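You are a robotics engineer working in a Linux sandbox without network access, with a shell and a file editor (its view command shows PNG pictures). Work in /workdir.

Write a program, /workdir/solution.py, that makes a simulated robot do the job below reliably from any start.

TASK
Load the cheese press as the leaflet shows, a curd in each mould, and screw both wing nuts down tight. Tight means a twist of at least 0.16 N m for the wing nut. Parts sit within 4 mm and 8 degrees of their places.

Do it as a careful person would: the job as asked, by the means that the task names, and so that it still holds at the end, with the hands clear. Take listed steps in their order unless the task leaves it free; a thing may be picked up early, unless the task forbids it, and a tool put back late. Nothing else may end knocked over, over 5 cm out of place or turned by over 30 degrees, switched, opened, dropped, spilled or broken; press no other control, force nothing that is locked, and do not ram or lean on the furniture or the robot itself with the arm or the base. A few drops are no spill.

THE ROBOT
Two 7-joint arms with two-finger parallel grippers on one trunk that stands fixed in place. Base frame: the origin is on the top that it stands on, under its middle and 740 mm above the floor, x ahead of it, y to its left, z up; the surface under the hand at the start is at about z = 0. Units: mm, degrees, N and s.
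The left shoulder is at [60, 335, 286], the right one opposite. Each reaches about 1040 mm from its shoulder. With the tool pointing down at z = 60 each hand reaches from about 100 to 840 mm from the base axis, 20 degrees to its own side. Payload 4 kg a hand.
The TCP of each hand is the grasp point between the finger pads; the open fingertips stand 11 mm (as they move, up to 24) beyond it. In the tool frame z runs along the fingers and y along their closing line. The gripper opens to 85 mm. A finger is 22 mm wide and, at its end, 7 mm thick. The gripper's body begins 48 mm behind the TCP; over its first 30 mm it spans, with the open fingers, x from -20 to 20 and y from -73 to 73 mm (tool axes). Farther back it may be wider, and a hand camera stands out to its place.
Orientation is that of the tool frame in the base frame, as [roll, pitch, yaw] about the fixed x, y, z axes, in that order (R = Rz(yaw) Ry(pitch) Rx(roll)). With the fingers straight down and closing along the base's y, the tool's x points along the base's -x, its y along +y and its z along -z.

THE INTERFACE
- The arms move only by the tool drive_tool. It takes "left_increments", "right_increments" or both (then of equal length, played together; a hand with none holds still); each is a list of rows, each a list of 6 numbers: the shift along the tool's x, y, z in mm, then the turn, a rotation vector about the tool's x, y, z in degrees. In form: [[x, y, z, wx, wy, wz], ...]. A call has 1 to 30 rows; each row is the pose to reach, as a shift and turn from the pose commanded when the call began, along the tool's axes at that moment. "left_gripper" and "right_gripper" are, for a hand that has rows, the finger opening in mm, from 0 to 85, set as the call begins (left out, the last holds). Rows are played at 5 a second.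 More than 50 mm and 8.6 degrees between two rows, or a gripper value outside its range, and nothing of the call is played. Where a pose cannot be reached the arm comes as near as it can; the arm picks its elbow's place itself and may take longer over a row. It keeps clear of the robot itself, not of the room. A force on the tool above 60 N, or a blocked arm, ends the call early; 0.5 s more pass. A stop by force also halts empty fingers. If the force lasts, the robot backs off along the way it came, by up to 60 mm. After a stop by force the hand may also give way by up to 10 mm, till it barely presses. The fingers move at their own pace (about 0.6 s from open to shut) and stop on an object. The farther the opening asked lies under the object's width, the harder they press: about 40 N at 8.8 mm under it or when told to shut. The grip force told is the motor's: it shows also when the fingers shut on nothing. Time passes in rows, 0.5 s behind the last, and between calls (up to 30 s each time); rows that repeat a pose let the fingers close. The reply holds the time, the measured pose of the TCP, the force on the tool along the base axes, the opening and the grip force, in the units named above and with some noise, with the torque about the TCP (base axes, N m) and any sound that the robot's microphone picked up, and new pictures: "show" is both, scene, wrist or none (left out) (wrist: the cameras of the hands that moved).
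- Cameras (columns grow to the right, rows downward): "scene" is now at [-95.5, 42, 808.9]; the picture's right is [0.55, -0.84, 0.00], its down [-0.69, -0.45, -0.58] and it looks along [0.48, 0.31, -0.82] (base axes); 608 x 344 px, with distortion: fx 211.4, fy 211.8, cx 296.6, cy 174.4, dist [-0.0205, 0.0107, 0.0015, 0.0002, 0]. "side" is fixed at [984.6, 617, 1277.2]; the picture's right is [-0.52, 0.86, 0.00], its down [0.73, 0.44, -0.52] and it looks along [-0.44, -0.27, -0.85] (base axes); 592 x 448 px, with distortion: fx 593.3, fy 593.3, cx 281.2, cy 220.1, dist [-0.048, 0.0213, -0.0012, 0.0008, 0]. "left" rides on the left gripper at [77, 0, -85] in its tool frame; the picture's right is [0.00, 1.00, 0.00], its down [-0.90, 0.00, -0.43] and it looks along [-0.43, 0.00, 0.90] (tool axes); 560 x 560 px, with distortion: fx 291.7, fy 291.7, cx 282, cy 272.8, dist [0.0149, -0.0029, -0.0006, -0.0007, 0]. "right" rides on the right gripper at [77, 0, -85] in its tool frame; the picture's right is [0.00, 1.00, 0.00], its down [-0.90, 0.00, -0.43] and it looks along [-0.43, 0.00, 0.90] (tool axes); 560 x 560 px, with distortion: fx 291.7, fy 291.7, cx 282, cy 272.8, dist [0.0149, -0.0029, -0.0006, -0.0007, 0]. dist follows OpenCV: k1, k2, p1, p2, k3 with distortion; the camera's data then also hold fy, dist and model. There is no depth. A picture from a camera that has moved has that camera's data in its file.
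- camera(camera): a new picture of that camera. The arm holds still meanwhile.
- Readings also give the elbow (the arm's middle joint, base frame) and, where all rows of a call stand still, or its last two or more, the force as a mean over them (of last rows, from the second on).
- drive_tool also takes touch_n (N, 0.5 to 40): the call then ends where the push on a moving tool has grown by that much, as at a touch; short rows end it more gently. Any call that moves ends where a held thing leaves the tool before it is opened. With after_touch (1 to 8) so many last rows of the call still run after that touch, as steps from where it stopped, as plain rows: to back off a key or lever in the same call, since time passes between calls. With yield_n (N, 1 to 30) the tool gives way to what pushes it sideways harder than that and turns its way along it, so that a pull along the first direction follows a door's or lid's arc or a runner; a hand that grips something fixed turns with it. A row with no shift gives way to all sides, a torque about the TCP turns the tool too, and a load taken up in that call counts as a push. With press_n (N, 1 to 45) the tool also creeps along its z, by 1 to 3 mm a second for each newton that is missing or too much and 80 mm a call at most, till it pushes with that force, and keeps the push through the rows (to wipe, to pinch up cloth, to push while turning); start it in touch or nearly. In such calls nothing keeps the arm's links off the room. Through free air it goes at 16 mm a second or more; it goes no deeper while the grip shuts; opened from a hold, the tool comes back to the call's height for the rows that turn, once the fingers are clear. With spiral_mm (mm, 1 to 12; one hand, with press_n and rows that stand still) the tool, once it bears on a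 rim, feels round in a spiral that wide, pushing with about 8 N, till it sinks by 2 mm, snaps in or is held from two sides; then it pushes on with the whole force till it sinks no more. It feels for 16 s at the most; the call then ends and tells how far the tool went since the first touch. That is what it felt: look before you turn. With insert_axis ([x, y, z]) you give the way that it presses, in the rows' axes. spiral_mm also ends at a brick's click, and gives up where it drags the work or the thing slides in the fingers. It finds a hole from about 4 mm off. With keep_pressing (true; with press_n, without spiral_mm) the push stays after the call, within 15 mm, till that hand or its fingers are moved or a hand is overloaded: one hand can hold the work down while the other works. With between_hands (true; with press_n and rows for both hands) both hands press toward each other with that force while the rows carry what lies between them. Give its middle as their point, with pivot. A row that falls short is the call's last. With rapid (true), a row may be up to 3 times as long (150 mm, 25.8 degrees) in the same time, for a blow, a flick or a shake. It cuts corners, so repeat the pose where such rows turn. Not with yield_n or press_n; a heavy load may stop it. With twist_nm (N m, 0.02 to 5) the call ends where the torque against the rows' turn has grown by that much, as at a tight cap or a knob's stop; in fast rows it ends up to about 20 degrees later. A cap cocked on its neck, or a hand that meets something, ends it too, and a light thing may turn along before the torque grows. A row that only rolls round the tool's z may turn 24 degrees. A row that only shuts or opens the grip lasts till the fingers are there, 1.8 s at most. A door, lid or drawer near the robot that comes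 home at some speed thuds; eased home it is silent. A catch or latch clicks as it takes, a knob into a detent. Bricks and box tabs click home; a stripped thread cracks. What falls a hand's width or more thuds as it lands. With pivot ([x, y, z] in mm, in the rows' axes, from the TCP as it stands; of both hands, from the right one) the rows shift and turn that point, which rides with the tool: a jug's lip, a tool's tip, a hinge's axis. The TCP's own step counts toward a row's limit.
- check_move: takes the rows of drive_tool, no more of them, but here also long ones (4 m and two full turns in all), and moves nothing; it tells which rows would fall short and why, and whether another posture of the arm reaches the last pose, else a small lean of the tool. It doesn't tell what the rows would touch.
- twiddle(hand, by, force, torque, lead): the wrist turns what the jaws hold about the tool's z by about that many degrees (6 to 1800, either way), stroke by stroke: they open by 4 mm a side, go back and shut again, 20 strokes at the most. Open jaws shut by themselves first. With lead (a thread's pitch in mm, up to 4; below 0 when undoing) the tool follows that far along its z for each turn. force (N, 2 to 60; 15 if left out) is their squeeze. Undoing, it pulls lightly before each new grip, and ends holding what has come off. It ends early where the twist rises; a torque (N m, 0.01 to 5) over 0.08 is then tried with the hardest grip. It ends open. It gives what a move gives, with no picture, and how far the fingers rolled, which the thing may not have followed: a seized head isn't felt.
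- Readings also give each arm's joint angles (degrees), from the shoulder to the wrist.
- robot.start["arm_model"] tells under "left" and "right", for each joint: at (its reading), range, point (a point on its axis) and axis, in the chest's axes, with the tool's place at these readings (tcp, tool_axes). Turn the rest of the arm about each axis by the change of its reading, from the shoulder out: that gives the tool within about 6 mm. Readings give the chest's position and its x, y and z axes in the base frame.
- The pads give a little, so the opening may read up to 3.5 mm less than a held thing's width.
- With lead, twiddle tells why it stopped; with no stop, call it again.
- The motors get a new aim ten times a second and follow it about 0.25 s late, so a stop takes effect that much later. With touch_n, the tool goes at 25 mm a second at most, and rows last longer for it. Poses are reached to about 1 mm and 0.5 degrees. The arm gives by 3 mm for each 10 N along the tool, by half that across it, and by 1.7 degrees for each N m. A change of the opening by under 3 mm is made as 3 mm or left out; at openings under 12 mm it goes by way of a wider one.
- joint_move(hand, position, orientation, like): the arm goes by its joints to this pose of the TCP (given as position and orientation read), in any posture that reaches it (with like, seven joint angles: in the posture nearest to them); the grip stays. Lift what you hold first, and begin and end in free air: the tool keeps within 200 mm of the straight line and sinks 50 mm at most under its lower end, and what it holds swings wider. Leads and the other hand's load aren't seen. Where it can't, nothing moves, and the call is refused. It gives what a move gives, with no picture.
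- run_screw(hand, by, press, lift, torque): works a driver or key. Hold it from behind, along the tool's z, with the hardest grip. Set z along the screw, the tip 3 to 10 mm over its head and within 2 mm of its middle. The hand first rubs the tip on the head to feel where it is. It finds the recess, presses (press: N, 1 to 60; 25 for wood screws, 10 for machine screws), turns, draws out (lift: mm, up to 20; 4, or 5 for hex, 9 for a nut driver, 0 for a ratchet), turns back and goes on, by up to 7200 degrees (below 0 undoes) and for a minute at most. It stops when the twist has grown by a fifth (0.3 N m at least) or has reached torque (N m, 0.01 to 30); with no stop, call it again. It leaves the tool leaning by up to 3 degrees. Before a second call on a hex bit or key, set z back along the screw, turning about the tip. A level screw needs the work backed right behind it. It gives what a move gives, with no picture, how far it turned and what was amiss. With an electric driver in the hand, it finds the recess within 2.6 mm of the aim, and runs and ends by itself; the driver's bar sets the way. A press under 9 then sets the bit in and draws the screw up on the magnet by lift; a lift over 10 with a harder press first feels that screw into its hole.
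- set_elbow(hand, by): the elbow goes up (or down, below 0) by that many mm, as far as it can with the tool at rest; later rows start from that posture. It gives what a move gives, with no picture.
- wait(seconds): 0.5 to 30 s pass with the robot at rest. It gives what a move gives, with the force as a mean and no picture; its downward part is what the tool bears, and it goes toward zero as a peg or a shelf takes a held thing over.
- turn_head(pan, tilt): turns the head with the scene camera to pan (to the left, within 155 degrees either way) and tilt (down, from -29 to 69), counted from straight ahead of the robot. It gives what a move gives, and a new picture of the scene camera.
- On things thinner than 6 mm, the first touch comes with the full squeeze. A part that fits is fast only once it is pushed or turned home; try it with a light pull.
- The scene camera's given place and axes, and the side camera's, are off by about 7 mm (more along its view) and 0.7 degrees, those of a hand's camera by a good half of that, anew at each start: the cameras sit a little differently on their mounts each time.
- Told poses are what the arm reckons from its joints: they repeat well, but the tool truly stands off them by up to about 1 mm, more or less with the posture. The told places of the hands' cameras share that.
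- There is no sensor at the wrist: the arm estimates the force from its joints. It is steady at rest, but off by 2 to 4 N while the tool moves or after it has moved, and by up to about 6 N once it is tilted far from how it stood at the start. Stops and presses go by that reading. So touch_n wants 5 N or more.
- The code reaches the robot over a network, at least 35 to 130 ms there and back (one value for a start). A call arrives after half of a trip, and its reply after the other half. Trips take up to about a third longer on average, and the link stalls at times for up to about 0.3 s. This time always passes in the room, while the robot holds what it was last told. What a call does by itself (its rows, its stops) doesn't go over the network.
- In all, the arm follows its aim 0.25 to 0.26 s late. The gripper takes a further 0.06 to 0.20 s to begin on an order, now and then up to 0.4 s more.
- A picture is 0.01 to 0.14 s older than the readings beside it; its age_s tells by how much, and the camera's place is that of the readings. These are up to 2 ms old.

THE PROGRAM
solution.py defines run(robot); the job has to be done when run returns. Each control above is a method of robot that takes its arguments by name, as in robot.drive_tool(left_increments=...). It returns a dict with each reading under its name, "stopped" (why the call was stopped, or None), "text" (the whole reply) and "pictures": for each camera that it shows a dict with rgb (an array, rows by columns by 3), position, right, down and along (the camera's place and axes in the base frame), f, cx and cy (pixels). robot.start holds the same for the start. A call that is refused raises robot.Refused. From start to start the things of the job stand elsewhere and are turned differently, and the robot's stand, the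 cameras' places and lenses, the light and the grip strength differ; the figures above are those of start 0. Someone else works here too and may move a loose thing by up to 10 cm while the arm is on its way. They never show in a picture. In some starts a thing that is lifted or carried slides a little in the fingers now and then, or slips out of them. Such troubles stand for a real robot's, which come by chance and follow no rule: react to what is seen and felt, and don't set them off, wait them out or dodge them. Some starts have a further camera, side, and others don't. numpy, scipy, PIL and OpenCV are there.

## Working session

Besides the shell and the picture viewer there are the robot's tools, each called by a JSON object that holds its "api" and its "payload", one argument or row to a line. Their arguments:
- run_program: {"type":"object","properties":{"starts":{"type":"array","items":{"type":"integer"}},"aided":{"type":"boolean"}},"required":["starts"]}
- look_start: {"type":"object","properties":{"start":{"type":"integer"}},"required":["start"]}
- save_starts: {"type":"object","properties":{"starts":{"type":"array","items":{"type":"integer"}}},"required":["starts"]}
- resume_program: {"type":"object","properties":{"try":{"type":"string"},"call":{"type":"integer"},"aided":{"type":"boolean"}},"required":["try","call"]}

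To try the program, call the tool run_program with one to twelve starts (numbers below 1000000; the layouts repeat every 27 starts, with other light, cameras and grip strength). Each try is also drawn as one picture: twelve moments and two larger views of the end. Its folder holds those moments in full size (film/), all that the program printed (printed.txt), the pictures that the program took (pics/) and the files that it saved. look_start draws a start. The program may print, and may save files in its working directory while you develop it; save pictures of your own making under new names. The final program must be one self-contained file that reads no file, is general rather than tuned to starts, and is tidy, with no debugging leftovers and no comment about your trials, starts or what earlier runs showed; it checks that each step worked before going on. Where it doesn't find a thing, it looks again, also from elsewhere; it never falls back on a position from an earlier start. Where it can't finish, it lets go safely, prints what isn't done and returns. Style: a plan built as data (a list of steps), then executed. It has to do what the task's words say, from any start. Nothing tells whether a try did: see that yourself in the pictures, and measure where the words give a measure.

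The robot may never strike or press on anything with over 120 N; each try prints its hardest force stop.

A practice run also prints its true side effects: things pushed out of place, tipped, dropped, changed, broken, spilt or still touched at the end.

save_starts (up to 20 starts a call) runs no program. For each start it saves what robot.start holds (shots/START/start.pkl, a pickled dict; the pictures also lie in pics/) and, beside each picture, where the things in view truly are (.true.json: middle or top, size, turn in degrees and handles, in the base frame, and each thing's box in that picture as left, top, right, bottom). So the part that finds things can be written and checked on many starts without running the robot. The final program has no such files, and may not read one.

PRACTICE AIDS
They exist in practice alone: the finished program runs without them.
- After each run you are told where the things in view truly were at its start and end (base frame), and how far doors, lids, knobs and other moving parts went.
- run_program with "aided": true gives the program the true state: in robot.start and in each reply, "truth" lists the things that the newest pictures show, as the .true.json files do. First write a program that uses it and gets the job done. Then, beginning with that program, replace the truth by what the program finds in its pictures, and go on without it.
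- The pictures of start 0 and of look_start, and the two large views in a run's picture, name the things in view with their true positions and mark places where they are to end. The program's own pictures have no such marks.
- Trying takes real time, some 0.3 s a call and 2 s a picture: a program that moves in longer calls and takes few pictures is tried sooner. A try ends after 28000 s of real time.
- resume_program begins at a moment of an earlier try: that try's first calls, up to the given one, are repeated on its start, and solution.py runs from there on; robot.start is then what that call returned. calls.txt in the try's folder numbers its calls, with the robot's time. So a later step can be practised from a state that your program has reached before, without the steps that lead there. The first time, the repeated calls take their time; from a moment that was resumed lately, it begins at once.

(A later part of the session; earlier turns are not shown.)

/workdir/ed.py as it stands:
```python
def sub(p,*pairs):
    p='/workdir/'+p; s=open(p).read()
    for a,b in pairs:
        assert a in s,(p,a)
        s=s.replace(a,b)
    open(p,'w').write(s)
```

```bash
cd /workdir && ls && grep -n "SLID" src/*.py && cat build.sh
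```

```text
bm.py
bs.py
build.sh
cal1.py
cam.py
cc.py
cg.py
crops.py
cu.py
dbg1.py
dbg2.py
dev.py
drop.py
drop2.py
drop3.py
drop4.py
e1.py
ed.py
ex.py
exlib.py
exp1.py
exp2.py
exp3.py
exp4.py
exp5.py
final_048.py
final_052.py
final_057.py
force.py
fw.py
gl.py
gl2.py
gp.py
hook.py
ih.py
ih2.py
ih3.py
ih4.py
inject.py
ins.py
lay.py
lay2.py
lg.sh
lw.py
lw2.py
lw3.py
lw4.py
lw5.py
lw6.py
lw7.py
mo.py
mont.py
mv.py
near.py
off.py
ok.py
par.sh
pics
resume.py
rf.py
runs
shots
sl.py
solution.py
src
src_039
src_048
src_052
src_057
src_old22
st.py
start0
stat1.py
stat2.py
sv.py
t109.py
t128.py
t141.py
t170.py
t173.py
t2.py
t2020.py
t2042.py
t2042b.py
t2042c.py
t2057.py
t3.py
t_survey.py
tcu.py
tp1.py
tp2.py
tp3.py
tr.py
tse.py
tsp.py
tsp2.py
tsp3.py
tsp4.py
tv1.py
tv2.py
tv3.py
tv4.py
tv5.py
tv6.py
tv7.py
tv8.py
tz.py
ud.py
v
src/h_job.py:5:SLID = [*[(0, down, 0, 0.1) for down in (3, 6, 9, 12)], *[(ahead, 0, 0, 0.2) for ahead in (-8, -4, 4, 8)]]
src/h_job.py:155:            goal = self.take_aim(step, goal, (BUMPED if number else SLID) + (SWUNG if may_swing else []))
#!/bin/sh
# build.sh [extra files]: concatenates the sources into solution.py
cd /workdir && cat src/*.py "$@" > solution.py
```

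```bash
cd /workdir && sed -n 1,14p src/h_job.py && wc -l src/*.py && diff -r src_057 src | head -250
```

```text
# ---------------------------------------------------------------- handling the parts

# How a part may have moved in the fingers, on its way or in a try that failed: mm ahead, mm down, degrees round the
# pads, and by how much that has to fit the picture better than no move.
SLID = [*[(0, down, 0, 0.1) for down in (3, 6, 9, 12)], *[(ahead, 0, 0, 0.2) for ahead in (-8, -4, 4, 8)]]
BUMPED = [*[(0, down, 0, 0.18) for down in (-4, 4, 8)], *[(ahead, 0, 0, 0.08) for ahead in (-3, 3)]]
SWUNG = [(0, 0, angle, 0.08) for angle in (-18, -12, -6, 6, 12, 18)]
# Where a part is offered to its place, one try after the other: mm ahead and mm sideways.
OFFERS = [(0, 0), (0, 0), (1.8, 0), (-1.8, 0), (0, 1.8), (0, -1.8)]
# A part that bears on a rim is rubbed once round a circle of these radii and then in a spiral back to the middle.
RUBS = (2.8, 4.0)
SPIRAL = np.minimum(np.linspace(2, 0, 28), 1)[:, None] * level(30 * np.arange(28))


   127 src/a_head.py
   229 src/b_arm.py
   231 src/c_shapes.py
   336 src/d_vision.py
   335 src/e_scene.py
   661 src/f_plan.py
   182 src/g_bench.py
   390 src/h_job.py
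  2491 total
diff -r src_057/b_arm.py src/b_arm.py
161c161,163
<         return self.reading("grasp_force") > LEAST_GRIP and self.width > 1.2
---
>         pressing = self.reading("grasp_force") > LEAST_GRIP and self.width > 1.2
>         self.soft = self.soft and pressing
>         return pressing
diff -r src_057/d_vision.py src/d_vision.py
277,278c277,280
<     underneath = np.minimum(first @ view.up, second @ view.up) < -0.8
<     return points, rate, offset, np.clip((peaks[best] - 0.04) / 0.2, 0, 1), np.where(underneath, view.shadowed, 1)
---
>     trust = np.where(np.minimum(first @ view.up, second @ view.up) < -0.8, view.shadowed, 1.0)
>     for load, beside in product(view.load, (-6, 6)):        # the outline of a held part is no edge of the thing
>         trust[load.hides(origin, points + rate * ((offset + beside) / (rate ** 2).sum(1))[:, None])] = 1e-6
>     return points, rate, offset, np.clip((peaks[best] - 0.04) / 0.2, 0, 1), trust
diff -r src_057/e_scene.py src/e_scene.py
124a125,126
>         if kind is BASE:        # its load hides much of its colour
>             guess.look = guess.score ** 2
diff -r src_057/f_plan.py src/f_plan.py
535,536c535,537
<         for length, way, yaw in product((50, 90, 140), range(0, 360, 30), (0, -18, 18, -36, 36)):
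<             move, drags = nudged(np.eye(4), part.middle, np.r_[length * level(way), yaw * UP]), []
---
>         ways = level(bearing(part.pose[:3, 0]) + np.arange(0, 360, 30))
>         for length, way, yaw in product((50, 90, 140), ways, (0, -18, 18, -36, 36)):
>             move, drags = nudged(np.eye(4), part.middle, np.r_[length * way, yaw * UP]), []
diff -r src_057/g_bench.py src/g_bench.py
25c25
<         self.dent = 0.0         # how much thinner earlier grips may have left the curd of this step
---
>         self.troubles = 0       # how often the present step has gone wrong
101a102,112
>     def clear_the_view(self):
>         """Takes both hands up and to their parking places. One that cannot get there is first drawn in a little."""
>         waiting = list(self.arms)
>         for inward, arm in product((0, 0.1, 0.1, 0.1), self.arms):
>             if arm in waiting:
>                 with suppress(Trouble):
>                     place = arm.aim[:3, 3]
>                     arm.move(shifted(arm.aim, [*(inward * (arm.shoulder - place))[:2], max(0, 370 - place[2])]))
>                     arm.swing_to(arm.parking)
>                     waiting.remove(arm)
> 
104,106c115
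<         for arm in self.arms:
<             arm.move(shifted(arm.aim, max(0, 370 - arm.aim[2, 3]) * UP))
<             arm.swing_to(arm.parking)
---
>         self.clear_the_view()
124a134,140
>         return views
> 
>     def views_of_press(self, step):
>         """Two views of a step's place. The press is fitted to them, or tracked down if it is no longer there."""
>         base, views = self.scene.placed["base"], self.views_of(carry(self.planner.seat(step), step.kind.middle), 2)
>         if not self.scene.fit_press(views, base):
>             self.track_down(base)
diff -r src_057/h_job.py src/h_job.py
84,86c84,85
<             if soft:
<                 arm.grip_softly(grasp.hold.shut - self.dent)
<                 self.dent = min(self.dent + 0.4, 1.6)
---
>             if soft:        # a curd that gets away again and again has grown thinner
>                 arm.grip_softly(grasp.hold.shut - 0.2 * np.clip(self.troubles - 2, 0, 8))
161a161,162
>         self.empty_hand()
>         self.views_of_press(step)
287c288
<                     self.vouched, self.dent = None, 0.0
---
>                     self.vouched, self.troubles = None, 0
291a293
>                 self.troubles += 1
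365c367
<             views += self.views_of(seen.middle, 2)
---
>             views += self.views_of_press(step)
```

```bash
cd /workdir && python3 - <<'E'
from ed import sub
sub('src/h_job.py',("SLID = [*[(0, down, 0, 0.1) for down in (3, 6, 9, 12)], *[(ahead, 0, 0, 0.2) for ahead in (-8, -4, 4, 8)]]",
"SLID = [*[(0, down, 0, 0.1) for down in (3, 6, 9, 12)], *[(0, down, 0, 0.2) for down in (16, 20, 24)],\n        *[(ahead, 0, 0, 0.2) for ahead in (-8, -4, 4, 8)]]"))
E
./build.sh && awk 'length>130' solution.py | wc -l; python3 -m pyflakes solution.py; python3 -c "import solution"; cp solution.py final_063.py; cp -r src src_063; cat src/a_head.py src/b_arm.py
```

```text
0
"""Load the cheese press and screw both wing nuts down.

The job is a list of steps (PLAN). For each step a part is found with the hand cameras, picked,
stood up or passed on by way of the table where that is needed, fitted, and then checked.
Units are mm, degrees, N and s; places are in the robot's base frame.
"""
from contextlib import contextmanager, suppress
from copy import copy
from dataclasses import dataclass, replace
from functools import cached_property
from itertools import product

import cv2
import numpy as np
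from scipy.optimize import linprog
from scipy.spatial.transform import Rotation

UP = np.array([0.0, 0.0, 1.0])


class Trouble(Exception):
    """A move or a step did not go as planned."""


class Dropped(Trouble):
    """The part is no longer between the fingers."""


class Blocked(Trouble):
    """An arm cannot follow its way."""


class Lost(Trouble):
    """A thing is nowhere to be seen on the table."""


# ---------------------------------------------------------------- geometry

def wrap(angle):
    return (angle + 180.0) % 360.0 - 180.0


def unit(v):
    return v / np.maximum(np.linalg.norm(v, axis=-1, keepdims=True), 1e-9)


def level(angle):
    """The horizontal unit vector with this bearing."""
    a = np.radians(angle)
    return np.stack([np.cos(a), np.sin(a), np.zeros_like(a)], -1)


def bearing(v):
    return np.degrees(np.arctan2(v[..., 1], v[..., 0]))


def turn(vector):
    """The rotation matrix of a rotation vector in degrees."""
    return Rotation.from_rotvec(np.array(vector, float), degrees=True).as_matrix()


def swing(a, b):
    """The rotation vector in degrees that takes one unit vector to another."""
    normal = np.cross(a, b)
    return unit(normal) * np.degrees(np.arctan2(np.linalg.norm(normal), a @ b))


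def angle_between(a, b):
    return float(np.degrees(Rotation.from_matrix(a.T @ b).magnitude()))


def pose_of(position=(0, 0, 0), rotation=np.eye(3)):
    pose = np.eye(4)
    pose[:3, :3], pose[:3, 3] = rotation, position
    return pose


def inverse(pose):
    return pose_of(-pose[:3, :3].T @ pose[:3, 3], pose[:3, :3].T)


def carry(pose, points):
    return np.asarray(points, float) @ pose[:3, :3].T + pose[:3, 3]


def shifted(pose, by):
    """The pose or poses, shifted by one vector or by many."""
    by = np.asarray(by, float)
    moved = np.broadcast_to(pose, np.broadcast_shapes(pose.shape[:-2], by.shape[:-1]) + (4, 4)).copy()
    moved[..., :3, 3] += by
    return moved


def nudged(pose, about, step):
    """The pose, shifted by step[:3] and turned by step[3:] about a point."""
    rotation = turn(step[3:])
    return pose_of(about + step[:3] + rotation @ (pose[:3, 3] - about), rotation @ pose[:3, :3])


def tool_axes(heading, lean):
    """Tool axes with a level closing line. The camera stands out toward the heading, and the
    fingers point that way by the lean."""
    heading, lean = np.broadcast_arrays(np.asarray(heading, float), np.radians(lean))
    ahead, c, s = level(heading), np.cos(lean)[..., None], np.sin(lean)[..., None]
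    return np.stack([ahead * c + UP * s, level(heading - 90), ahead * s - UP * c], -1)


def tool_pose(position, heading, lean=0.0):
    return pose_of(position, tool_axes(heading, lean))


def heading_and_lean(pose):
    return float(wrap(bearing(pose[:3, 1]) + 90)), float(np.degrees(np.arctan2(pose[2, 0], -pose[2, 2])))


def fingertip(opening):
    """How far the fingertips stand beyond the TCP at this opening."""
    return 11 + 0.93 * (np.sqrt(57.15 ** 2 - (opening / 2 - 4.9) ** 2) - 43)


def straight(start, end, step=45.0, turn_step=8.0):
    """Poses on the straight way from start (left out) to end."""
    shift = end[:3, 3] - start[:3, 3]
    spin = Rotation.from_matrix(end[:3, :3] @ start[:3, :3].T).as_rotvec(degrees=True)
    count = int(max(1, np.ceil(np.linalg.norm(shift) / step), np.ceil(np.linalg.norm(spin) / turn_step)))
    return [pose_of(start[:3, 3] + shift * t, turn(spin * t) @ start[:3, :3]) for t in np.arange(1, count + 1) / count]


# ---------------------------------------------------------------- the arms

LEFT_THE_TOOL = "left the tool"
LEAST_GRIP = 0.45


class Link:
    """The robot, with its latest readings."""

    def __init__(self, robot):
        self.robot, self.reply = robot, robot.start

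    def call(self, name, **arguments):
        try:
            reply = getattr(self.robot, name)(**arguments)
        except self.robot.Refused as refusal:
            raise Trouble(f"{name} was refused: {refusal}") from None
        if "left_position" in reply:
            self.reply = reply
        return reply


class Arm:
    """One arm: what it can reach with its elbow up, and checked moves."""

    def __init__(self, link, side):
        self.link, self.side, self.mirror = link, side, 1 if side == "left" else -1
        start = link.robot.start
        model = start["arm_model"][side]
        points = np.array(model["point"]) + start["chest position"]
        self.shoulder = np.array([points[0, 0], points[0, 1], points[1, 2]])
        self.upper = np.linalg.norm(points[3] - points[1])
        self.fore = np.linalg.norm(points[5] - points[3])
        self.hand = np.linalg.norm(np.array(model["tcp"]) + start["chest position"] - points[5])
        self.aim, self.opening, self.soft = self.pose, 85.0, False
        self.blind = np.percentile(start["pictures"][side]["rgb"], 72) > 228      # its camera's picture is washed out
        self.parking = self.from_polar([310, self.mirror * 45, 350, -self.mirror * 30, 0])

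    def reading(self, name):
        return self.link.reply[f"{self.side}_{name}"]

    @property
    def pose(self):
        rotation = Rotation.from_euler("xyz", self.reading("orientation"), degrees=True).as_matrix()
        return pose_of(self.reading("position"), rotation)

    @property
    def width(self):
        return self.reading("gripper_width")

    def wrist(self, poses):
        return poses[..., :3, 3] - self.hand * poses[..., :3, 2]

    def posture(self, poses):
        """Joint angles and elbow places with the elbow up, and the distance from shoulder to wrist."""
        out = self.wrist(poses) - self.shoulder
        span, azimuth = np.linalg.norm(out, axis=-1), bearing(out)
        a, b = self.upper, self.fore
        lift = np.arccos(np.clip((a * a + span ** 2 - b * b) / (2 * a * span), -1, 1))
        pitch = np.arccos(out[..., 2] / span) - lift
        bend = np.arccos(np.clip((span ** 2 - a * a - b * b) / (2 * a * b), -1, 1))
        ahead, slope = level(azimuth), (pitch + bend)[..., None]
        elbow = self.shoulder + a * (ahead * np.sin(pitch)[..., None] + UP * np.cos(pitch)[..., None])
        forearm = np.stack([ahead * np.cos(slope) - UP * np.sin(slope), level(azimuth + 90),
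                            ahead * np.sin(slope) + UP * np.cos(slope)], -2)
        m = forearm @ poses[..., :3, :3]
        joints = [-self.mirror * np.radians(azimuth), pitch, np.zeros_like(pitch), bend,
                  self.mirror * np.arctan2(m[..., 1, 2], m[..., 0, 2]), np.arccos(np.clip(m[..., 2, 2], -1, 1)),
                  self.mirror * np.arctan2(-m[..., 2, 1], m[..., 2, 0])]
        return np.degrees(np.stack(joints, -1)), elbow, span

    def ease(self, poses):
        """How far the poses lie inside the arm's limits, in degrees or the like; below 0 is out of reach."""
        joints, _, span = self.posture(poses)
        joints = np.abs(joints)
        radius = np.linalg.norm((self.wrist(poses) - self.shoulder)[..., :2], axis=-1)
        return np.min([(span - 250) / 2, (self.upper + self.fore - 6 - span) / 2, (radius - 130) / 2,
                       135 - joints[..., 0], 140 - joints[..., 4], 113 - joints[..., 5], joints[..., 5] - 8,
                       160 - joints[..., 6]], axis=0)

    def nearest(self, poses):
        """Which of the poses the hand is nearest to."""
        return (np.abs(np.array(poses) - self.pose) @ [100, 100, 100, 1]).sum(1).argmin()

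    def rows(self, poses):
        steps = inverse(self.aim) @ np.array(poses)
        return np.hstack([steps[:, :3, 3], Rotation.from_matrix(steps[:, :3, :3]).as_rotvec(degrees=True)])

    def play(self, poses, opening=None, rest=1, **options):
        """Drives through the poses. Returns why the move was stopped, or None."""
        poses, false_alarms = list(poses) + [poses[-1]] * rest, 0
        if opening is not None:
            self.opening = options[f"{self.side}_gripper"] = float(opening)
        while poses:
            rows = self.rows(poses[:30])
            wide = np.flatnonzero(np.linalg.norm(rows[:, 3:], axis=1) > 170)
            count = wide[0] if len(wide) else len(rows)
            reply = self.link.call("drive_tool", **{f"{self.side}_increments": rows[:count].tolist()}, **options)
            options.pop(f"{self.side}_gripper", None)
            if reply["stopped"]:
                self.aim, false_alarms = self.pose, false_alarms + 1
                if not (self.soft and LEFT_THE_TOOL in reply["stopped"] and false_alarms < 12 and self.grips()):
                    return reply["stopped"]
                here = self.nearest(poses[:count])
                poses = straight(self.aim, poses[here]) + poses[here + 1:]
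                continue
            self.aim, poses = poses[count - 1], poses[count:]
            missed = np.linalg.norm(self.pose[:3, 3] - self.aim[:3, 3])
            if "press_n" in options:
                self.aim = shifted(self.aim, self.aim[:3, 2] * (inverse(self.aim) @ self.pose)[2, 3])
            elif missed > 6 + np.linalg.norm(rows[count - 1, :3]) / 100 or angle_between(self.pose[:3, :3], self.aim[:3, :3]) > 4:
                self.aim = self.pose
                return f"the {self.side} arm fell short by {missed:.0f} mm"
        return None

    def follow(self, poses, opening=None, **options):
        """Drives through the poses, which is expected to go without a stop."""
        stopped = self.play(poses, opening, **options)
        if stopped:
            raise (Dropped if LEFT_THE_TOOL in stopped else Trouble)(stopped)

    def cruise(self, poses, opening=None):
        """Follows a long way in stages, making up for the hand's drift and the elbow's sag. Backs off if it is held up."""
        way = np.array([self.aim, *poses])
        for stage in np.array_split(way[1:], int(np.ceil(len(poses) / 14))):
            stopped = self.play(stage, opening)
            if stopped and LEFT_THE_TOOL in stopped:
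                raise Dropped(stopped)
            if stopped:
                self.play(straight(self.aim, way[max(0, self.nearest(way) - 2)], 15), touch_n=15)
                raise Blocked(stopped)
            drift = self.pose[:3, 3] - self.aim[:3, 3]
            if np.linalg.norm(drift) > 1.5:
                self.aim = shifted(self.aim, drift)
            opening, sag = None, self.posture(self.aim)[1][2] - self.reading("elbow")[2]
            if sag > 15:
                with suppress(Trouble):
                    self.link.call("set_elbow", hand=self.side, by=float(sag))

    def move(self, pose, step=45.0, opening=None):
        self.follow(straight(self.aim, pose, step), opening)

    def grip(self, opening):
        self.soft = False
        self.play([self.aim], opening)

    def grip_softly(self, opening):
        """Shuts the fingers on a soft thing as they begin to rise, so that they don't knead it on the table."""
        self.soft = True
        self.play(straight(self.aim, shifted(self.aim, 8 * UP), 2), opening)

    def grips(self):
        """Whether the fingers press on something. On a soft thing they can quiver, and are given time to calm down."""
        for _ in range(10 * self.soft):
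            before = np.array([self.width, self.reading("grasp_force")])
            self.link.call("wait", seconds=0.5)
            force = self.reading("grasp_force")
            if force > LEAST_GRIP and np.abs(before - [self.width, force]).max() < 0.8:
                break
        pressing = self.reading("grasp_force") > LEAST_GRIP and self.width > 1.2
        self.soft = self.soft and pressing
        return pressing

    def roll(self, by, step, **options):
        """Turns the hand about its own axis. Returns why that was stopped, or None."""
        count = max(1, int(np.ceil(abs(by) / step)))
        return self.play([self.aim @ pose_of(rotation=turn(by * (i + 1) / count * UP)) for i in range(count)], **options)

    def settle(self, within=0.4):
        """Takes up what friction leaves between the aim and the hand."""
        goal = self.aim
        for _ in range(3):
            miss = goal[:3, 3] - self.pose[:3, 3]
            twist = Rotation.from_matrix(goal[:3, :3] @ self.pose[:3, :3].T).as_rotvec(degrees=True)
            if np.linalg.norm(miss) < within and np.linalg.norm(twist) < within:
                break
            self.follow([pose_of(goal[:3, 3] + 0.7 * miss, turn(0.7 * twist) @ goal[:3, :3])], rest=0)
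            self.aim = goal

    def checked(self, poses):
        """The poses, unless the robot says that it cannot follow them from where it stands."""
        keep = np.unique(np.linspace(0, len(poses) - 1, min(len(poses), 30)).round().astype(int))
        rows = self.rows([poses[i] for i in keep])
        verdict = ""
        if np.linalg.norm(rows[:, 3:], axis=1).max() < 170:
            with suppress(Trouble):
                verdict = self.link.call("check_move", **{f"{self.side}_increments": rows.tolist()})["text"]
        if "fall short" in verdict:
            raise Blocked(f"the {self.side} arm cannot follow its way")
        return poses

    def strain(self):
        """How far the arm's posture has strayed from the one with the elbow up, in degrees."""
        return np.abs(np.array(self.reading("joint angles")) - self.posture(self.aim)[0]).max()

    def swing_to(self, pose):
        """Goes by the joints to a pose high in free air and ends with the elbow up."""
        orientation = Rotation.from_matrix(pose[:3, :3]).as_euler("xyz", degrees=True)
        self.link.call("joint_move", hand=self.side, position=pose[:3, 3].tolist(),
                       orientation=orientation.tolist(), like=self.posture(pose)[0].tolist())
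        self.aim = self.pose

    def polar(self, pose):
        """A pose as wrist radius, wrist azimuth, TCP height, heading from the azimuth, and lean."""
        out = self.wrist(pose) - self.shoulder
        heading, lean = heading_and_lean(pose)
        return np.array([np.hypot(*out[:2]), bearing(out), pose[2, 3], wrap(heading - bearing(out)), lean])

    def from_polar(self, values):
        radius, azimuth, height, twist, lean = np.moveaxis(np.asarray(values, float), -1, 0)
        poses = np.zeros(radius.shape + (4, 4))
        poses[..., :3, :3], poses[..., 3, 3] = tool_axes(azimuth + twist, lean), 1
        poses[..., :3, 3] = self.shoulder + radius[..., None] * level(azimuth) + self.hand * poses[..., :3, 2]
        poses[..., 2, 3] = height
        return poses

    def arc(self, start, end, step=45.0, turn_step=7.8):
        """Poses from start to end that swing round the shoulder, so that the wrist doesn't wind up."""
        a, b = self.polar(start), self.polar(end)
        fine = self.from_polar(a + np.linspace(0, 1, 61)[:, None] * (b - a))
        turned = Rotation.from_matrix(fine[1:, :3, :3] @ fine[:-1, :3, :3].transpose(0, 2, 1)).magnitude()
        effort = np.maximum(np.linalg.norm(np.diff(fine[:, :3, 3], axis=0), axis=1) / step, np.degrees(turned) / turn_step)
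        done = np.r_[0, np.cumsum(effort + 1e-6)]
        count = int(np.ceil(done[-1]))
        shares = np.interp(np.arange(1, count + 1) / count * done[-1], done, np.linspace(0, 1, 61))
        return list(self.from_polar(a + shares[:, None] * (b - a)))
python3.13: No module named pyflakes
```

```bash
cd /workdir && cat src/g_bench.py
```

```text
# ---------------------------------------------------------------- travelling, looking and searching

# Wrist radius, azimuth toward the other arm, twist and lean of the views from which the table is surveyed.
SURVEY = [(380, -35, 0, 0), (400, -30, -70, 15), (470, -30, 0, 25), (470, -4, 0, 25), (470, 22, 0, 25),
          (560, 0, 0, 40), (560, 25, 0, 40), (450, 48, 0, 25), (380, 68, 0, 0), (400, 35, 110, 0),
          (380, 38, 0, 0), (400, 35, -100, 0), (380, 0, 0, 0)]
# Further views, far across, for an arm that has to look for both.
ACROSS = [(600, 45, 0, 20), (600, 50, -45, 45), (600, 66, 0, 45), (600, 66, -50, 20), (600, 66, 50, 20)]
SURVEY_HEIGHT, SEARCH_HEIGHT = 315.0, 265.0


class Bench:
    """The arms and cameras at the table. One arm works at a time, while the other is parked."""

    def __init__(self, robot):
        self.link = Link(robot)
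        self.arms = [Arm(self.link, side) for side in ("left", "right")]
        self.eyes = {"scene": Eye(7, 0.7), **{arm.side: Eye(3, 0.4, arm.blind) for arm in self.arms}}
        self.scene = Scene([arm.shoulder for arm in self.arms])
        self.planner = Planner(self.scene, self.arms)
        self.working = self.arms[0]
        self.grasp = None       # how the working hand holds its part
        self.astray = None      # a thing that was not where it should be
        self.vouched = None     # a thing that a search has found where it had been missed
        self.troubles = 0       # how often the present step has gone wrong

    def look(self):
        """A new view from the working hand."""
        arm = self.working
        view = View(self.link.call("camera", camera=arm.side)["pictures"][arm.side], self.eyes[arm.side], arm.pose)
        if self.grasp:
            view.load = [Thing(self.grasp.part.kind, arm.pose @ self.grasp.held)]
        return view

    def travel(self, arm, goal, opening=None):
        """Takes the hand to the goal by a free way, with what it holds."""
        if arm is not self.working:
            self.park()
            self.working = arm
        grasp = self.grasp
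        opening = grasp.hold.width if grasp else opening or arm.opening
        try:
            poses = self.way_to(goal, opening)
            cramped = opening > arm.opening and self.planner.room(arm, [arm.aim, *poses], opening).min() < 0
            arm.cruise(poses, None if grasp or cramped else opening)
        except Blocked:
            self.planner.shun(arm, goal)
            raise
        if cramped and not grasp:
            arm.grip(opening)

    def way_to(self, goal, opening):
        """A way that the working arm can follow. An empty hand first goes to its parking place where that helps."""
        arm, grasp = self.working, self.grasp
        if not grasp:
            with suppress(Blocked):
                if arm.strain() < 30:
                    return arm.checked(self.planner.route(arm, arm.aim, goal, opening))
            self.park()
        return arm.checked(self.planner.route(arm, arm.aim, goal, opening, grasp and grasp.load))

    def rise(self, height):
        """Lifts the working hand straight up toward this height, as far as there is room."""
        arm = self.working
        lift = self.planner.headroom(arm, arm.aim, arm.opening, height - arm.aim[2, 3])
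        if lift > 0:
            arm.move(shifted(arm.aim, lift * UP), 25)

    def park(self):
        """Takes the working arm out of the way and restores its posture."""
        arm = self.working
        if np.linalg.norm(arm.aim[:3, 3] - arm.parking[:3, 3]) > 10:
            try:
                arm.cruise(self.planner.route(arm, arm.aim, arm.parking, arm.opening))
            except Trouble:
                arm.play(straight(arm.aim, shifted(arm.aim, max(0, SURVEY_HEIGHT - arm.aim[2, 3]) * UP), 25), touch_n=12)
                if arm.aim[2, 3] < SEARCH_HEIGHT:
                    raise
                arm.swing_to(arm.parking)
        for _ in range(6 * (arm.strain() > 12)):
            with suppress(Trouble):
                return arm.swing_to(arm.parking)

    def round_of_views(self, twist=0.0):
        """Views from high over the whole table, as far as it is seen to reach."""
        views, arms = [], [arm for arm in self.arms if not arm.blind]
        for arm in arms:
            self.park()
            self.working, first = arm, len(views)
            for radius, azimuth, turned, lean in SURVEY if len(arms) > 1 else SURVEY[:7] + ACROSS + SURVEY[7:]:
                pose = arm.from_polar([radius, -arm.mirror * azimuth, SURVEY_HEIGHT, -arm.mirror * (turned + twist), lean])
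                if len(views) > first:
                    chart = Chart(views, *TABLE_BOUNDS, self.scene.robot, cell=10)
                    if chart.at(chart.inside_table(), pose[:3, 3]) < -40:
                        continue
                if self.planner.room(arm, pose, 85) > 0:
                    arm.play(arm.arc(arm.aim, pose), 85, rest=2)
                    views.append(self.look())
            arm.play(arm.arc(arm.aim, arm.parking))
        return views

    def clear_the_view(self):
        """Takes both hands up and to their parking places. One that cannot get there is first drawn in a little."""
        waiting = list(self.arms)
        for inward, arm in product((0, 0.1, 0.1, 0.1), self.arms):
            if arm in waiting:
                with suppress(Trouble):
                    place = arm.aim[:3, 3]
                    arm.move(shifted(arm.aim, [*(inward * (arm.shoulder - place))[:2], max(0, 370 - place[2])]))
                    arm.swing_to(arm.parking)
                    waiting.remove(arm)

    def survey(self):
        """Finds the press and all its parts."""
        self.clear_the_view()
        views = [View(self.link.call("turn_head", pan=0, tilt=60)["pictures"]["scene"], self.eyes["scene"])]
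        for twist in (0, 35):
            views += self.round_of_views(twist)
            self.scene.take_stock(views, self.eyes.values())
            if not self.scene.missing():
                break
        if not self.scene.of(BASE):
            raise Lost("the press base was not found")
        self.scene.placed["base"] = self.scene.of(BASE)[0]

    def views_of(self, point, count):
        """Views of a place from different sides."""
        views = []
        for arm, pose in self.planner.viewpoints(point, self.working, max(SEARCH_HEIGHT, point[2] + 75)):
            if len(views) < count and all(view.pose[:3, 2] @ pose[:3, :3] @ CAMERA[1] < 0.87 for view in views):
                with suppress(Trouble):
                    self.travel(arm, pose, 85)
                    views.append(self.look())
        return views

    def views_of_press(self, step):
        """Two views of a step's place. The press is fitted to them, or tracked down if it is no longer there."""
        base, views = self.scene.placed["base"], self.views_of(carry(self.planner.seat(step), step.kind.middle), 2)
        if not self.scene.fit_press(views, base):
            self.track_down(base)
        return views

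    def find(self, kind, around, instead=None):
        """Looks for a thing, first round a place and then ever farther. A faint find has to do where no clear one turns up."""
        self.rise(SEARCH_HEIGHT)
        views, faint = [], None
        for stage, (radius, least) in enumerate([(160, CLEAR_MERIT), (330, 0.3), (900, 0.25), (900, 0)]):
            if stage == 0:
                views += self.views_of(around, 3)
                self.scene.catch_up(views, around, radius, instead)
            elif stage == 1:
                places = around * [1, 1, 0] + 170 * level(np.arange(0, 360, 72))
                views += [view for place in places[self.scene.on_table(places) > 0] for view in self.views_of(place, 1)]
            else:
                views += self.round_of_views(35 * (stage - 2))
            found = self.scene.search(kind, views, around, radius, instead)
            if found and merit(found) > least:
                return found
            faint = found or faint
        if not faint or merit(faint) < LEAST_MERIT:
            raise Lost(f"the {kind.name} was not found")
        return faint

    def doubt(self, thing):
        """Notes that a thing was not met where it was expected."""
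        self.astray = thing
        self.scene.missed.append(replace(thing))

    def miss(self, thing):
        """Breaks off because a view doesn't show the thing, unless several views have just shown it there."""
        if thing is not self.vouched and not self.working.blind:
            self.doubt(thing)
            raise Trouble(f"the {thing.kind.name} is not where it was")

    def track_down(self, thing):
        """Finds a thing that is no longer where it was."""
        found = self.find(thing.kind, thing.middle, thing)
        self.astray, self.vouched = None, thing if np.linalg.norm(found.middle - thing.middle) < 3 else None
        self.scene.relocate(thing, found.pose)
        self.scene.lay_flat(thing)
```

```bash
cd /workdir && cat src/h_job.py
```

```text
# ---------------------------------------------------------------- handling the parts

# How a part may have moved in the fingers, on its way or in a try that failed: mm ahead, mm down, degrees round the
# pads, and by how much that has to fit the picture better than no move.
SLID = [*[(0, down, 0, 0.1) for down in (3, 6, 9, 12)], *[(0, down, 0, 0.2) for down in (16, 20, 24)],
        *[(ahead, 0, 0, 0.2) for ahead in (-8, -4, 4, 8)]]
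BUMPED = [*[(0, down, 0, 0.18) for down in (-4, 4, 8)], *[(ahead, 0, 0, 0.08) for ahead in (-3, 3)]]
SWUNG = [(0, 0, angle, 0.08) for angle in (-18, -12, -6, 6, 12, 18)]
# Where a part is offered to its place, one try after the other: mm ahead and mm sideways.
OFFERS = [(0, 0), (0, 0), (1.8, 0), (-1.8, 0), (0, 1.8), (0, -1.8)]
# A part that bears on a rim is rubbed once round a circle of these radii and then in a spiral back to the middle.
RUBS = (2.8, 4.0)
SPIRAL = np.minimum(np.linspace(2, 0, 28), 1)[:, None] * level(30 * np.arange(28))


def seen_in_hand(load, view, moves):
    """The pose of a held part in the tool's axes, as the hand's camera shows it."""
    close = view.from_tool()
    axes = np.array([np.cross(close.up, [0, 1, 0]), [0, 1, 0], -close.up]).T
    overhang = np.sign(load.middle[1]) * (abs(load.middle[1]) > 20)     # a part held by its edge sags as it slides
    play, pivot = 0.18 if load.kind.radius < 50 else FIXED, (load.kind.radius / 100) ** 2
    tries = []
    for ahead, down, angle, handicap in [(0, 0, 0, 0), *moves]:
        pose = nudged(load.pose, load.middle, np.r_[axes @ [ahead, 0, down], axes @ [overhang * down / 2, 0, 0]])
        pads = min(load.middle[2], 12) * UP
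        seen = replace(load, pose=nudged(pose, pads, np.array([0, 0, 0, 0, angle, 0])))
        slack = (FIXED, 0.3, 3) if down else (3 if ahead else play, 0.3, FIXED)
        fit([seen], [close], (), (*slack, 1 if overhang else FIXED, 2 if angle else pivot, FIXED), (8, 5, 3, 2), axes=axes)
        if not handicap or np.abs(seen.corners - load.corners).max() > 1.5:
            tries.append(replace(seen, score=seen.score - handicap))
    return max(tries, key=merit).pose


class Hands(Bench):
    """Picks parts up, sets them down and fits them."""

    def holding(self):
        arm, hold = self.working, self.grasp.hold
        return arm.grips() and min(0.65 * hold.width - 0.5, hold.shut + 3) < arm.width < hold.width + 4

    def held_off_centre(self):
        """Whether a long part is seen to lie farther along in the fingers than was meant."""
        load = self.grasp.load
        return np.linalg.norm((lined_up(load, [self.look().from_tool()], ()) - load.pose)[:3, 3]) > 10

    def lower(self, goal, touch=7.0, slowly=0.0):
        """Goes down to the goal, feeling its way, the first stretch slowly. Returns how far over it the hand was stopped."""
        arm, height = self.working, np.inf
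        while height - arm.aim[2, 3] > 1.5:
            height = arm.aim[2, 3]
            between = shifted(goal, max(0, height - slowly - goal[2, 3]) * UP)
            stopped = arm.play(straight(arm.aim, between, 1.25) + straight(between, goal, 5), touch_n=touch)
            if stopped and self.grasp and not self.holding():
                raise Dropped("it slipped out of the fingers")
            if not stopped or arm.aim[2, 3] < goal[2, 3] + 1:
                break
        return arm.aim[2, 3] - goal[2, 3]

    def approach(self, grasp):
        """Hovers over the part and looks at it twice on the way. Returns the grasp for the part as it is seen."""
        arm, part, views = grasp.arm, grasp.part, []
        self.travel(arm, self.planner.lookout(grasp), grasp.opening)
        for next_height in (HOVER, grasp.depth):
            views.append(self.look())
            before = part.pose
            if self.scene.refine(part, views[-1:], (8, 5, 3, 2)):
                self.scene.refine(part, views)
                grasp = grasp.following(before)
            else:
                part.pose = before
                self.miss(part)
            arm.move(shifted(grasp.pose, next_height * UP), 20)
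        return grasp

    def pick(self, grasp):
        """Grips the part."""
        arm, grasp = grasp.arm, self.approach(grasp)
        in_doubt = grasp.part.kind in LONG_PARTS and grasp.part is not self.vouched
        if self.vouched is grasp.part:
            self.vouched = None
        arm.settle()
        soft = grasp.part.kind is CURD
        if self.lower(shifted(grasp.pose, -2 * soft * UP)) < 2.5:
            arm.settle()
            if soft:        # a curd that gets away again and again has grown thinner
                arm.grip_softly(grasp.hold.shut - 0.2 * np.clip(self.troubles - 2, 0, 8))
            else:
                arm.grip(grasp.hold.shut)
            self.grasp = grasp
            if self.holding() and not (in_doubt and self.held_off_centre()):
                return self.scene.things.remove(grasp.part)
            self.grasp = None
            arm.grip(grasp.opening)
        self.planner.shun(arm, grasp.pose)
        arm.move(shifted(grasp.pose, HOVER * UP), 15)
        self.doubt(grasp.part)
        raise Trouble("the fingers did not get the right hold of it")

    def let_go(self, lift, way=UP):
        """Opens the fingers, notes where the part was left and draws straight back."""
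        arm, grasp = self.working, self.grasp
        grasp.part.pose = arm.pose @ grasp.held
        self.scene.things.append(grasp.part)
        self.grasp = None
        arm.grip(grasp.release)
        arm.play(straight(arm.aim, shifted(arm.aim, lift * way), 12))

    def set_down(self, goal):
        """Sets the held part on the table."""
        part = self.grasp.part
        self.travel(self.working, shifted(goal, LIFT * UP))
        self.lower(goal)
        self.let_go(HOVER)
        if part.tilt < 50:
            part.pose = part.kind.resting(UPRIGHT, *part.middle[:2], bearing(part.pose[:3, 0]))

    def lift(self):
        """Lifts the gripped part clear of what it lies on."""
        arm = self.working
        arm.play(straight(arm.aim, shifted(arm.aim, LIFT * UP), 10))
        if not self.holding():
            raise Dropped("it slipped out of the fingers")

    def drag(self, move):
        """Draws the held part over the table, or tips it till it falls over."""
        arm, part = self.working, self.grasp.part
        arm.play(straight(arm.aim, move @ arm.aim, 8, 2), touch_n=12)
        self.let_go(HOVER, move[:3, 2])
        if move[2, 2] < 0.9:
            self.astray = part

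    def take_aim(self, step, goal, moves):
        """Hovers where the held part is seen to be in line with its place. Returns the pose at which it is in."""
        arm, grasp = self.working, self.grasp
        for _ in range(3):
            if not self.holding():
                raise Dropped("it slipped out of the fingers")
            view = self.look()
            if step.kind is not SPRING:     # a coil looks the same at any depth in the fingers
                grasp.held = seen_in_hand(grasp.load, view, moves)
                view.load = [Thing(step.kind, view.tool @ grasp.held)]
            if not self.scene.fit_press([view], self.scene.placed[step.onto]):
                self.miss(self.scene.placed["base"])
            goal, before = self.planner.aimed(step, grasp, goal), goal
            if np.linalg.norm(goal[:3, 3] - before[:3, 3]) < 2.2 and angle_between(goal[:3, :3], before[:3, :3]) < 1.5:
                break
            arm.move(shifted(goal, step.over * UP), 10)
        return goal

    def insert(self, step, goal):
        """Brings the held part over its place, works it in and lets go."""
        arm = self.working
        self.travel(arm, shifted(goal, step.over * UP))
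        for number, (ahead, sideways) in enumerate(OFFERS if step.kind is NUT else OFFERS[:4]):
            may_swing = step.kind is BAR or (number and step.kind is not NUT)
            goal = self.take_aim(step, goal, (BUMPED if number else SLID) + (SWUNG if may_swing else []))
            heading = heading_and_lean(goal)[0]
            went_in = self.offer(step, shifted(goal, ahead * level(heading) + sideways * level(heading + 90)))
            held_fast = not went_in and arm.play(straight(arm.aim, shifted(goal, step.over * UP), 5), touch_n=15)
            if went_in or held_fast:
                return self.let_go(goal[2, 3] + step.over + 15 - arm.aim[2, 3])
        self.empty_hand()
        self.views_of_press(step)
        raise Trouble("it would not go in")

    def offer(self, step, goal):
        """One try at getting the part in. Returns whether it is in, or may have fallen in."""
        try:
            if self.lower(shifted(goal, (step.entry - step.fall + 5) * UP)) < 1:
                self.working.settle()
            return self.start_thread(goal) if step.kind is NUT else self.feel_in(step, goal)
        except Dropped:
            return not self.holding()

    def feel_in(self, step, goal):
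        """Lowers the part, and rubs it round wherever it is held up. Returns whether it came down to its place."""
        short, radii, doubt = self.lower(goal, slowly=10), list(RUBS), step.snug
        while radii and (doubt or short >= step.give):
            self.working.follow(shifted(goal, max(0, short - 1.5) * UP + radii[0] * SPIRAL))
            short, before, doubt = self.lower(goal, step.push, slowly=5), short, False
            if before - short < 5:
                radii.pop(0)
        if short < step.give and step.onto != "base":
            self.working.move(shifted(self.working.aim, -self.planner.off_centre(step)))
        return short < step.give

    def start_thread(self, goal):
        """Sets the nut on the rod, gives it most of a turn and tries it with a light pull."""
        arm = self.working
        self.lower(shifted(goal, -4 * UP), 5, slowly=9)
        start, axis = arm.aim, (arm.aim @ self.grasp.held)[:3, 3]
        turns = np.arange(7.5, START_TURN + 1, 7.5)
        arm.play([nudged(start, axis, np.r_[np.zeros(5), -angle]) for angle in turns], press_n=5)
        eased, forces = shifted(arm.aim, 1.5 * UP), []
        for lift in (0, 3.5, 5.5, 7.5):
            arm.play([shifted(eased, lift * UP)], rest=3)
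            forces.append(arm.reading("ft_force")[2])
            if forces[0] - forces[-1] > 7:
                arm.play([eased])
                return True
        arm.play(arm.arc(arm.aim, shifted(start, 7 * UP)))
        return False

    def run_down(self, nut, bottom):
        """Screws the nut down stroke by stroke, with the fingers astride its hub. Returns whether it came tight."""
        place = np.r_[nut.pose[:2, 3], ROD_TOP + 1 + fingertip(STRADDLE)]
        arm, start = self.planner.turning_start(place, self.working)

        def hand():
            return wrap(start - 140 - heading_and_lean(arm.aim)[0]) + 140

        def wings():
            return (start - bearing(nut.pose[:3, 0]) + 10) % 180 - 10

        if arm is not self.working or np.linalg.norm(arm.aim[:2, 3] - place[:2]) > 10:
            self.travel(arm, tool_pose(place + 40 * UP, start - wings()), CLEAR_OF_WINGS)
        arm.move(tool_pose(place, start - hand()), 10, CLEAR_OF_WINGS)
        tight = False
        for _ in range(18):
            arm.aim = tool_pose(place, start - hand())
            arm.roll(wings() - hand(), 22)
            arm.grip(STRADDLE)
            stopped = arm.roll(STROKE - wings(), 20 if nut.pose[2, 3] > bottom + 2.7 else 8, twist_nm=0.35)
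            twist = self.twist_on() if stopped else 0
            turned = hand() - WING_PLAY - wings()
            nut.pose = nudged(nut.pose, nut.middle, np.r_[0, 0, -PITCH * turned / 360, 0, 0, -turned])
            if twist > TIGHT:
                arm.roll(-10, 5, rest=3)
                tight = twist - arm.reading("wrist_torque")[2] > 2 * LEAST_TWIST
            arm.grip(CLEAR_OF_WINGS)
            if tight:
                break
        arm.move(shifted(arm.aim, 45 * UP), 15)
        return tight

    def twist_on(self):
        """Turns on in small steps till the twist at rest says that the nut is tight. Returns that twist."""
        arm = self.working
        for _ in range(16):
            if arm.reading("wrist_torque")[2] > TIGHT:
                break
            arm.roll(1.5, 1.5, rest=3)
        return arm.reading("wrist_torque")[2]

    def empty_hand(self):
        """Sets down what the working hand still holds after a trouble."""
        for _ in range(3):
            if self.grasp and self.holding():
                with suppress(Trouble):
                    self.set_down(self.planner.anywhere(self.grasp))
        if self.grasp and self.holding():
            with suppress(Dropped):
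                self.lower(shifted(self.working.aim, -hand_over_table(self.working.aim, self.grasp.release) * UP))
                self.let_go(HOVER)
        if self.grasp:
            self.working.grip(self.grasp.release)
            self.grasp = None


# ---------------------------------------------------------------- carrying out the plan

ATTEMPTS = 20


class Job(Hands):
    """Carries out the steps of a plan and checks each of them."""

    def __init__(self, robot, plan):
        super().__init__(robot)
        self.plan, self.done = plan, set()

    @property
    def pending(self):
        return [step for step in self.plan if step not in self.done]

    def carry_out(self):
        self.survey()
        actions, attempts = {"fit": self.fit_part, "tighten": self.tighten}, dict.fromkeys(self.plan, 0)
        while self.pending:
            step = self.pending[0]
            attempts[step] += 1
            if attempts[step] > ATTEMPTS:
                raise Trouble(f"no way was found to {step}")
            try:
                if self.astray:
                    self.track_down(self.astray)
                if actions[step.action](step):
                    self.done.add(step)
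                    self.vouched, self.troubles = None, 0
            except Lost:
                raise
            except Trouble as trouble:
                print(f"{step}: {trouble}")
                self.troubles += 1
                self.empty_hand()

    def fit_part(self, step):
        """Takes a part to its place, or else to a spot from which it can be taken there. Returns whether it is in place."""
        if len(self.scene.of(step.kind)) < step.kind.count:
            self.scene.things.append(self.find(step.kind, self.working.aim[:3, 3] * [1, 1, 0]))
            self.scene.lay_flat(self.scene.things[-1])
        for part in self.scene.loose(step.kind):        # a part that got away may have fallen into its place
            if step.kind is not NUT and self.near_place(step, part) and self.in_place(step, part):
                self.scene.placed[step.name] = part
                return True
        option = self.planner.choose(step, self.scene.loose(step.kind))
        if not option:
            self.planner.shunned.clear()
            for part in self.scene.loose(step.kind):
                self.track_down(part)
            raise Trouble("no hand can take it as it lies")
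        self.pick(option.grasp)
        if option.dragged:
            self.drag(option.goal @ inverse(option.grasp.pose))
            return False
        self.lift()
        if not option.final:
            self.set_down(option.goal)
            return False
        self.insert(step, option.goal)
        self.shake_down(step, option)
        if not self.in_place(step, option.grasp.part):
            raise Trouble("it does not sit at its place")
        self.scene.placed[step.name] = option.grasp.part
        return True

    def shake_down(self, step, option):
        """Jogs a part that may hang on the rods between the open fingers, till it is seen to be down."""
        arm, over = self.working, self.working.aim
        for reach in step.jogs:
            if self.seated(step, option.grasp.part, [self.look()]).score > step.sure:
                break
            astride = self.planner.aimed(step, option.grasp, option.goal)
            arm.move(shifted(astride, (over[2, 3] - astride[2, 3]) * UP), 10)
            self.lower(shifted(astride, -4 * UP))
            arm.play(shifted(arm.aim, reach * np.sin(np.linspace(0, 4 * np.pi, 29))[:, None] * arm.aim[:3, 1]))
            arm.play(straight(arm.aim, shifted(arm.aim, (over[2, 3] - arm.aim[2, 3]) * UP), 12))

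    def tighten(self, step):
        """Screws a nut down. Returns whether it is down and tight; a nut that has come off is fitted anew."""
        nut = self.scene.placed[step.name]
        if self.run_down(nut, step.z):
            return nut.pose[2, 3] < step.z + 2 or self.in_place(step, nut)
        if not self.in_place(step, nut):
            del self.scene.placed[step.name]
            self.done = {other for other in self.done if other.name != step.name}
        raise Trouble("it does not come tight")

    def seated(self, step, part, views):
        """The part, fitted to the views as if it sat at its place."""
        self.scene.fit_press(views, self.scene.placed["base"])
        if step.kind is CURD:
            return curd_in(self.scene.placed[step.onto], views, self.scene.besides(part))
        seen = Thing(part.kind, pose_of(self.planner.seat(step)[:3, 3], turn(bearing(part.pose[:3, 0]) * UP)))
        fit([seen], views, self.scene.besides(part), on_level(3, 10))
        return seen

    def near_place(self, step, part):
        seat = Thing(part.kind, self.planner.seat(step))
        return (np.linalg.norm(part.middle[:2] - seat.middle[:2]) < 4 and part.tilt < 8
                and abs(part.corners[:, 2].max() - seat.corners[:, 2].max()) < 3)

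    def in_place(self, step, part):
        """Looks where the part has ended up, from more sides where one leaves a doubt. Returns whether it is in place."""
        views, others = [self.look()], self.scene.besides(part)
        seen = self.seated(step, part, views)
        if seen.score < step.sure or not self.near_place(step, seen):
            views += self.views_of_press(step)
            seen = self.seated(step, part, views)
        if seen.score < step.sure and step.kind is not CURD:        # in its mould a curd has no room to lean
            askew = right_way_round(rock(seen, views, others), views, others)
            seen = askew if askew.score > seen.score + 0.15 else seen
        part.pose = seen.pose
        if seen.score < 0.7 * step.sure:
            self.track_down(part)
        if not self.near_place(step, part):
            return False
        part.pose = pose_of([*part.middle[:2], self.planner.seat(step)[2, 3]], turn(bearing(part.pose[:3, 0]) * UP))
        return True


def run(robot):
    job = Job(robot, PLAN)
    try:
        job.carry_out()
        print("The press is loaded and both wing nuts are tight.")
    except Exception as trouble:
        print(f"Stopped: {trouble}. Not done: {', '.join(map(str, job.pending))}.")
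    with suppress(Trouble):
        job.empty_hand()
        job.park()
```

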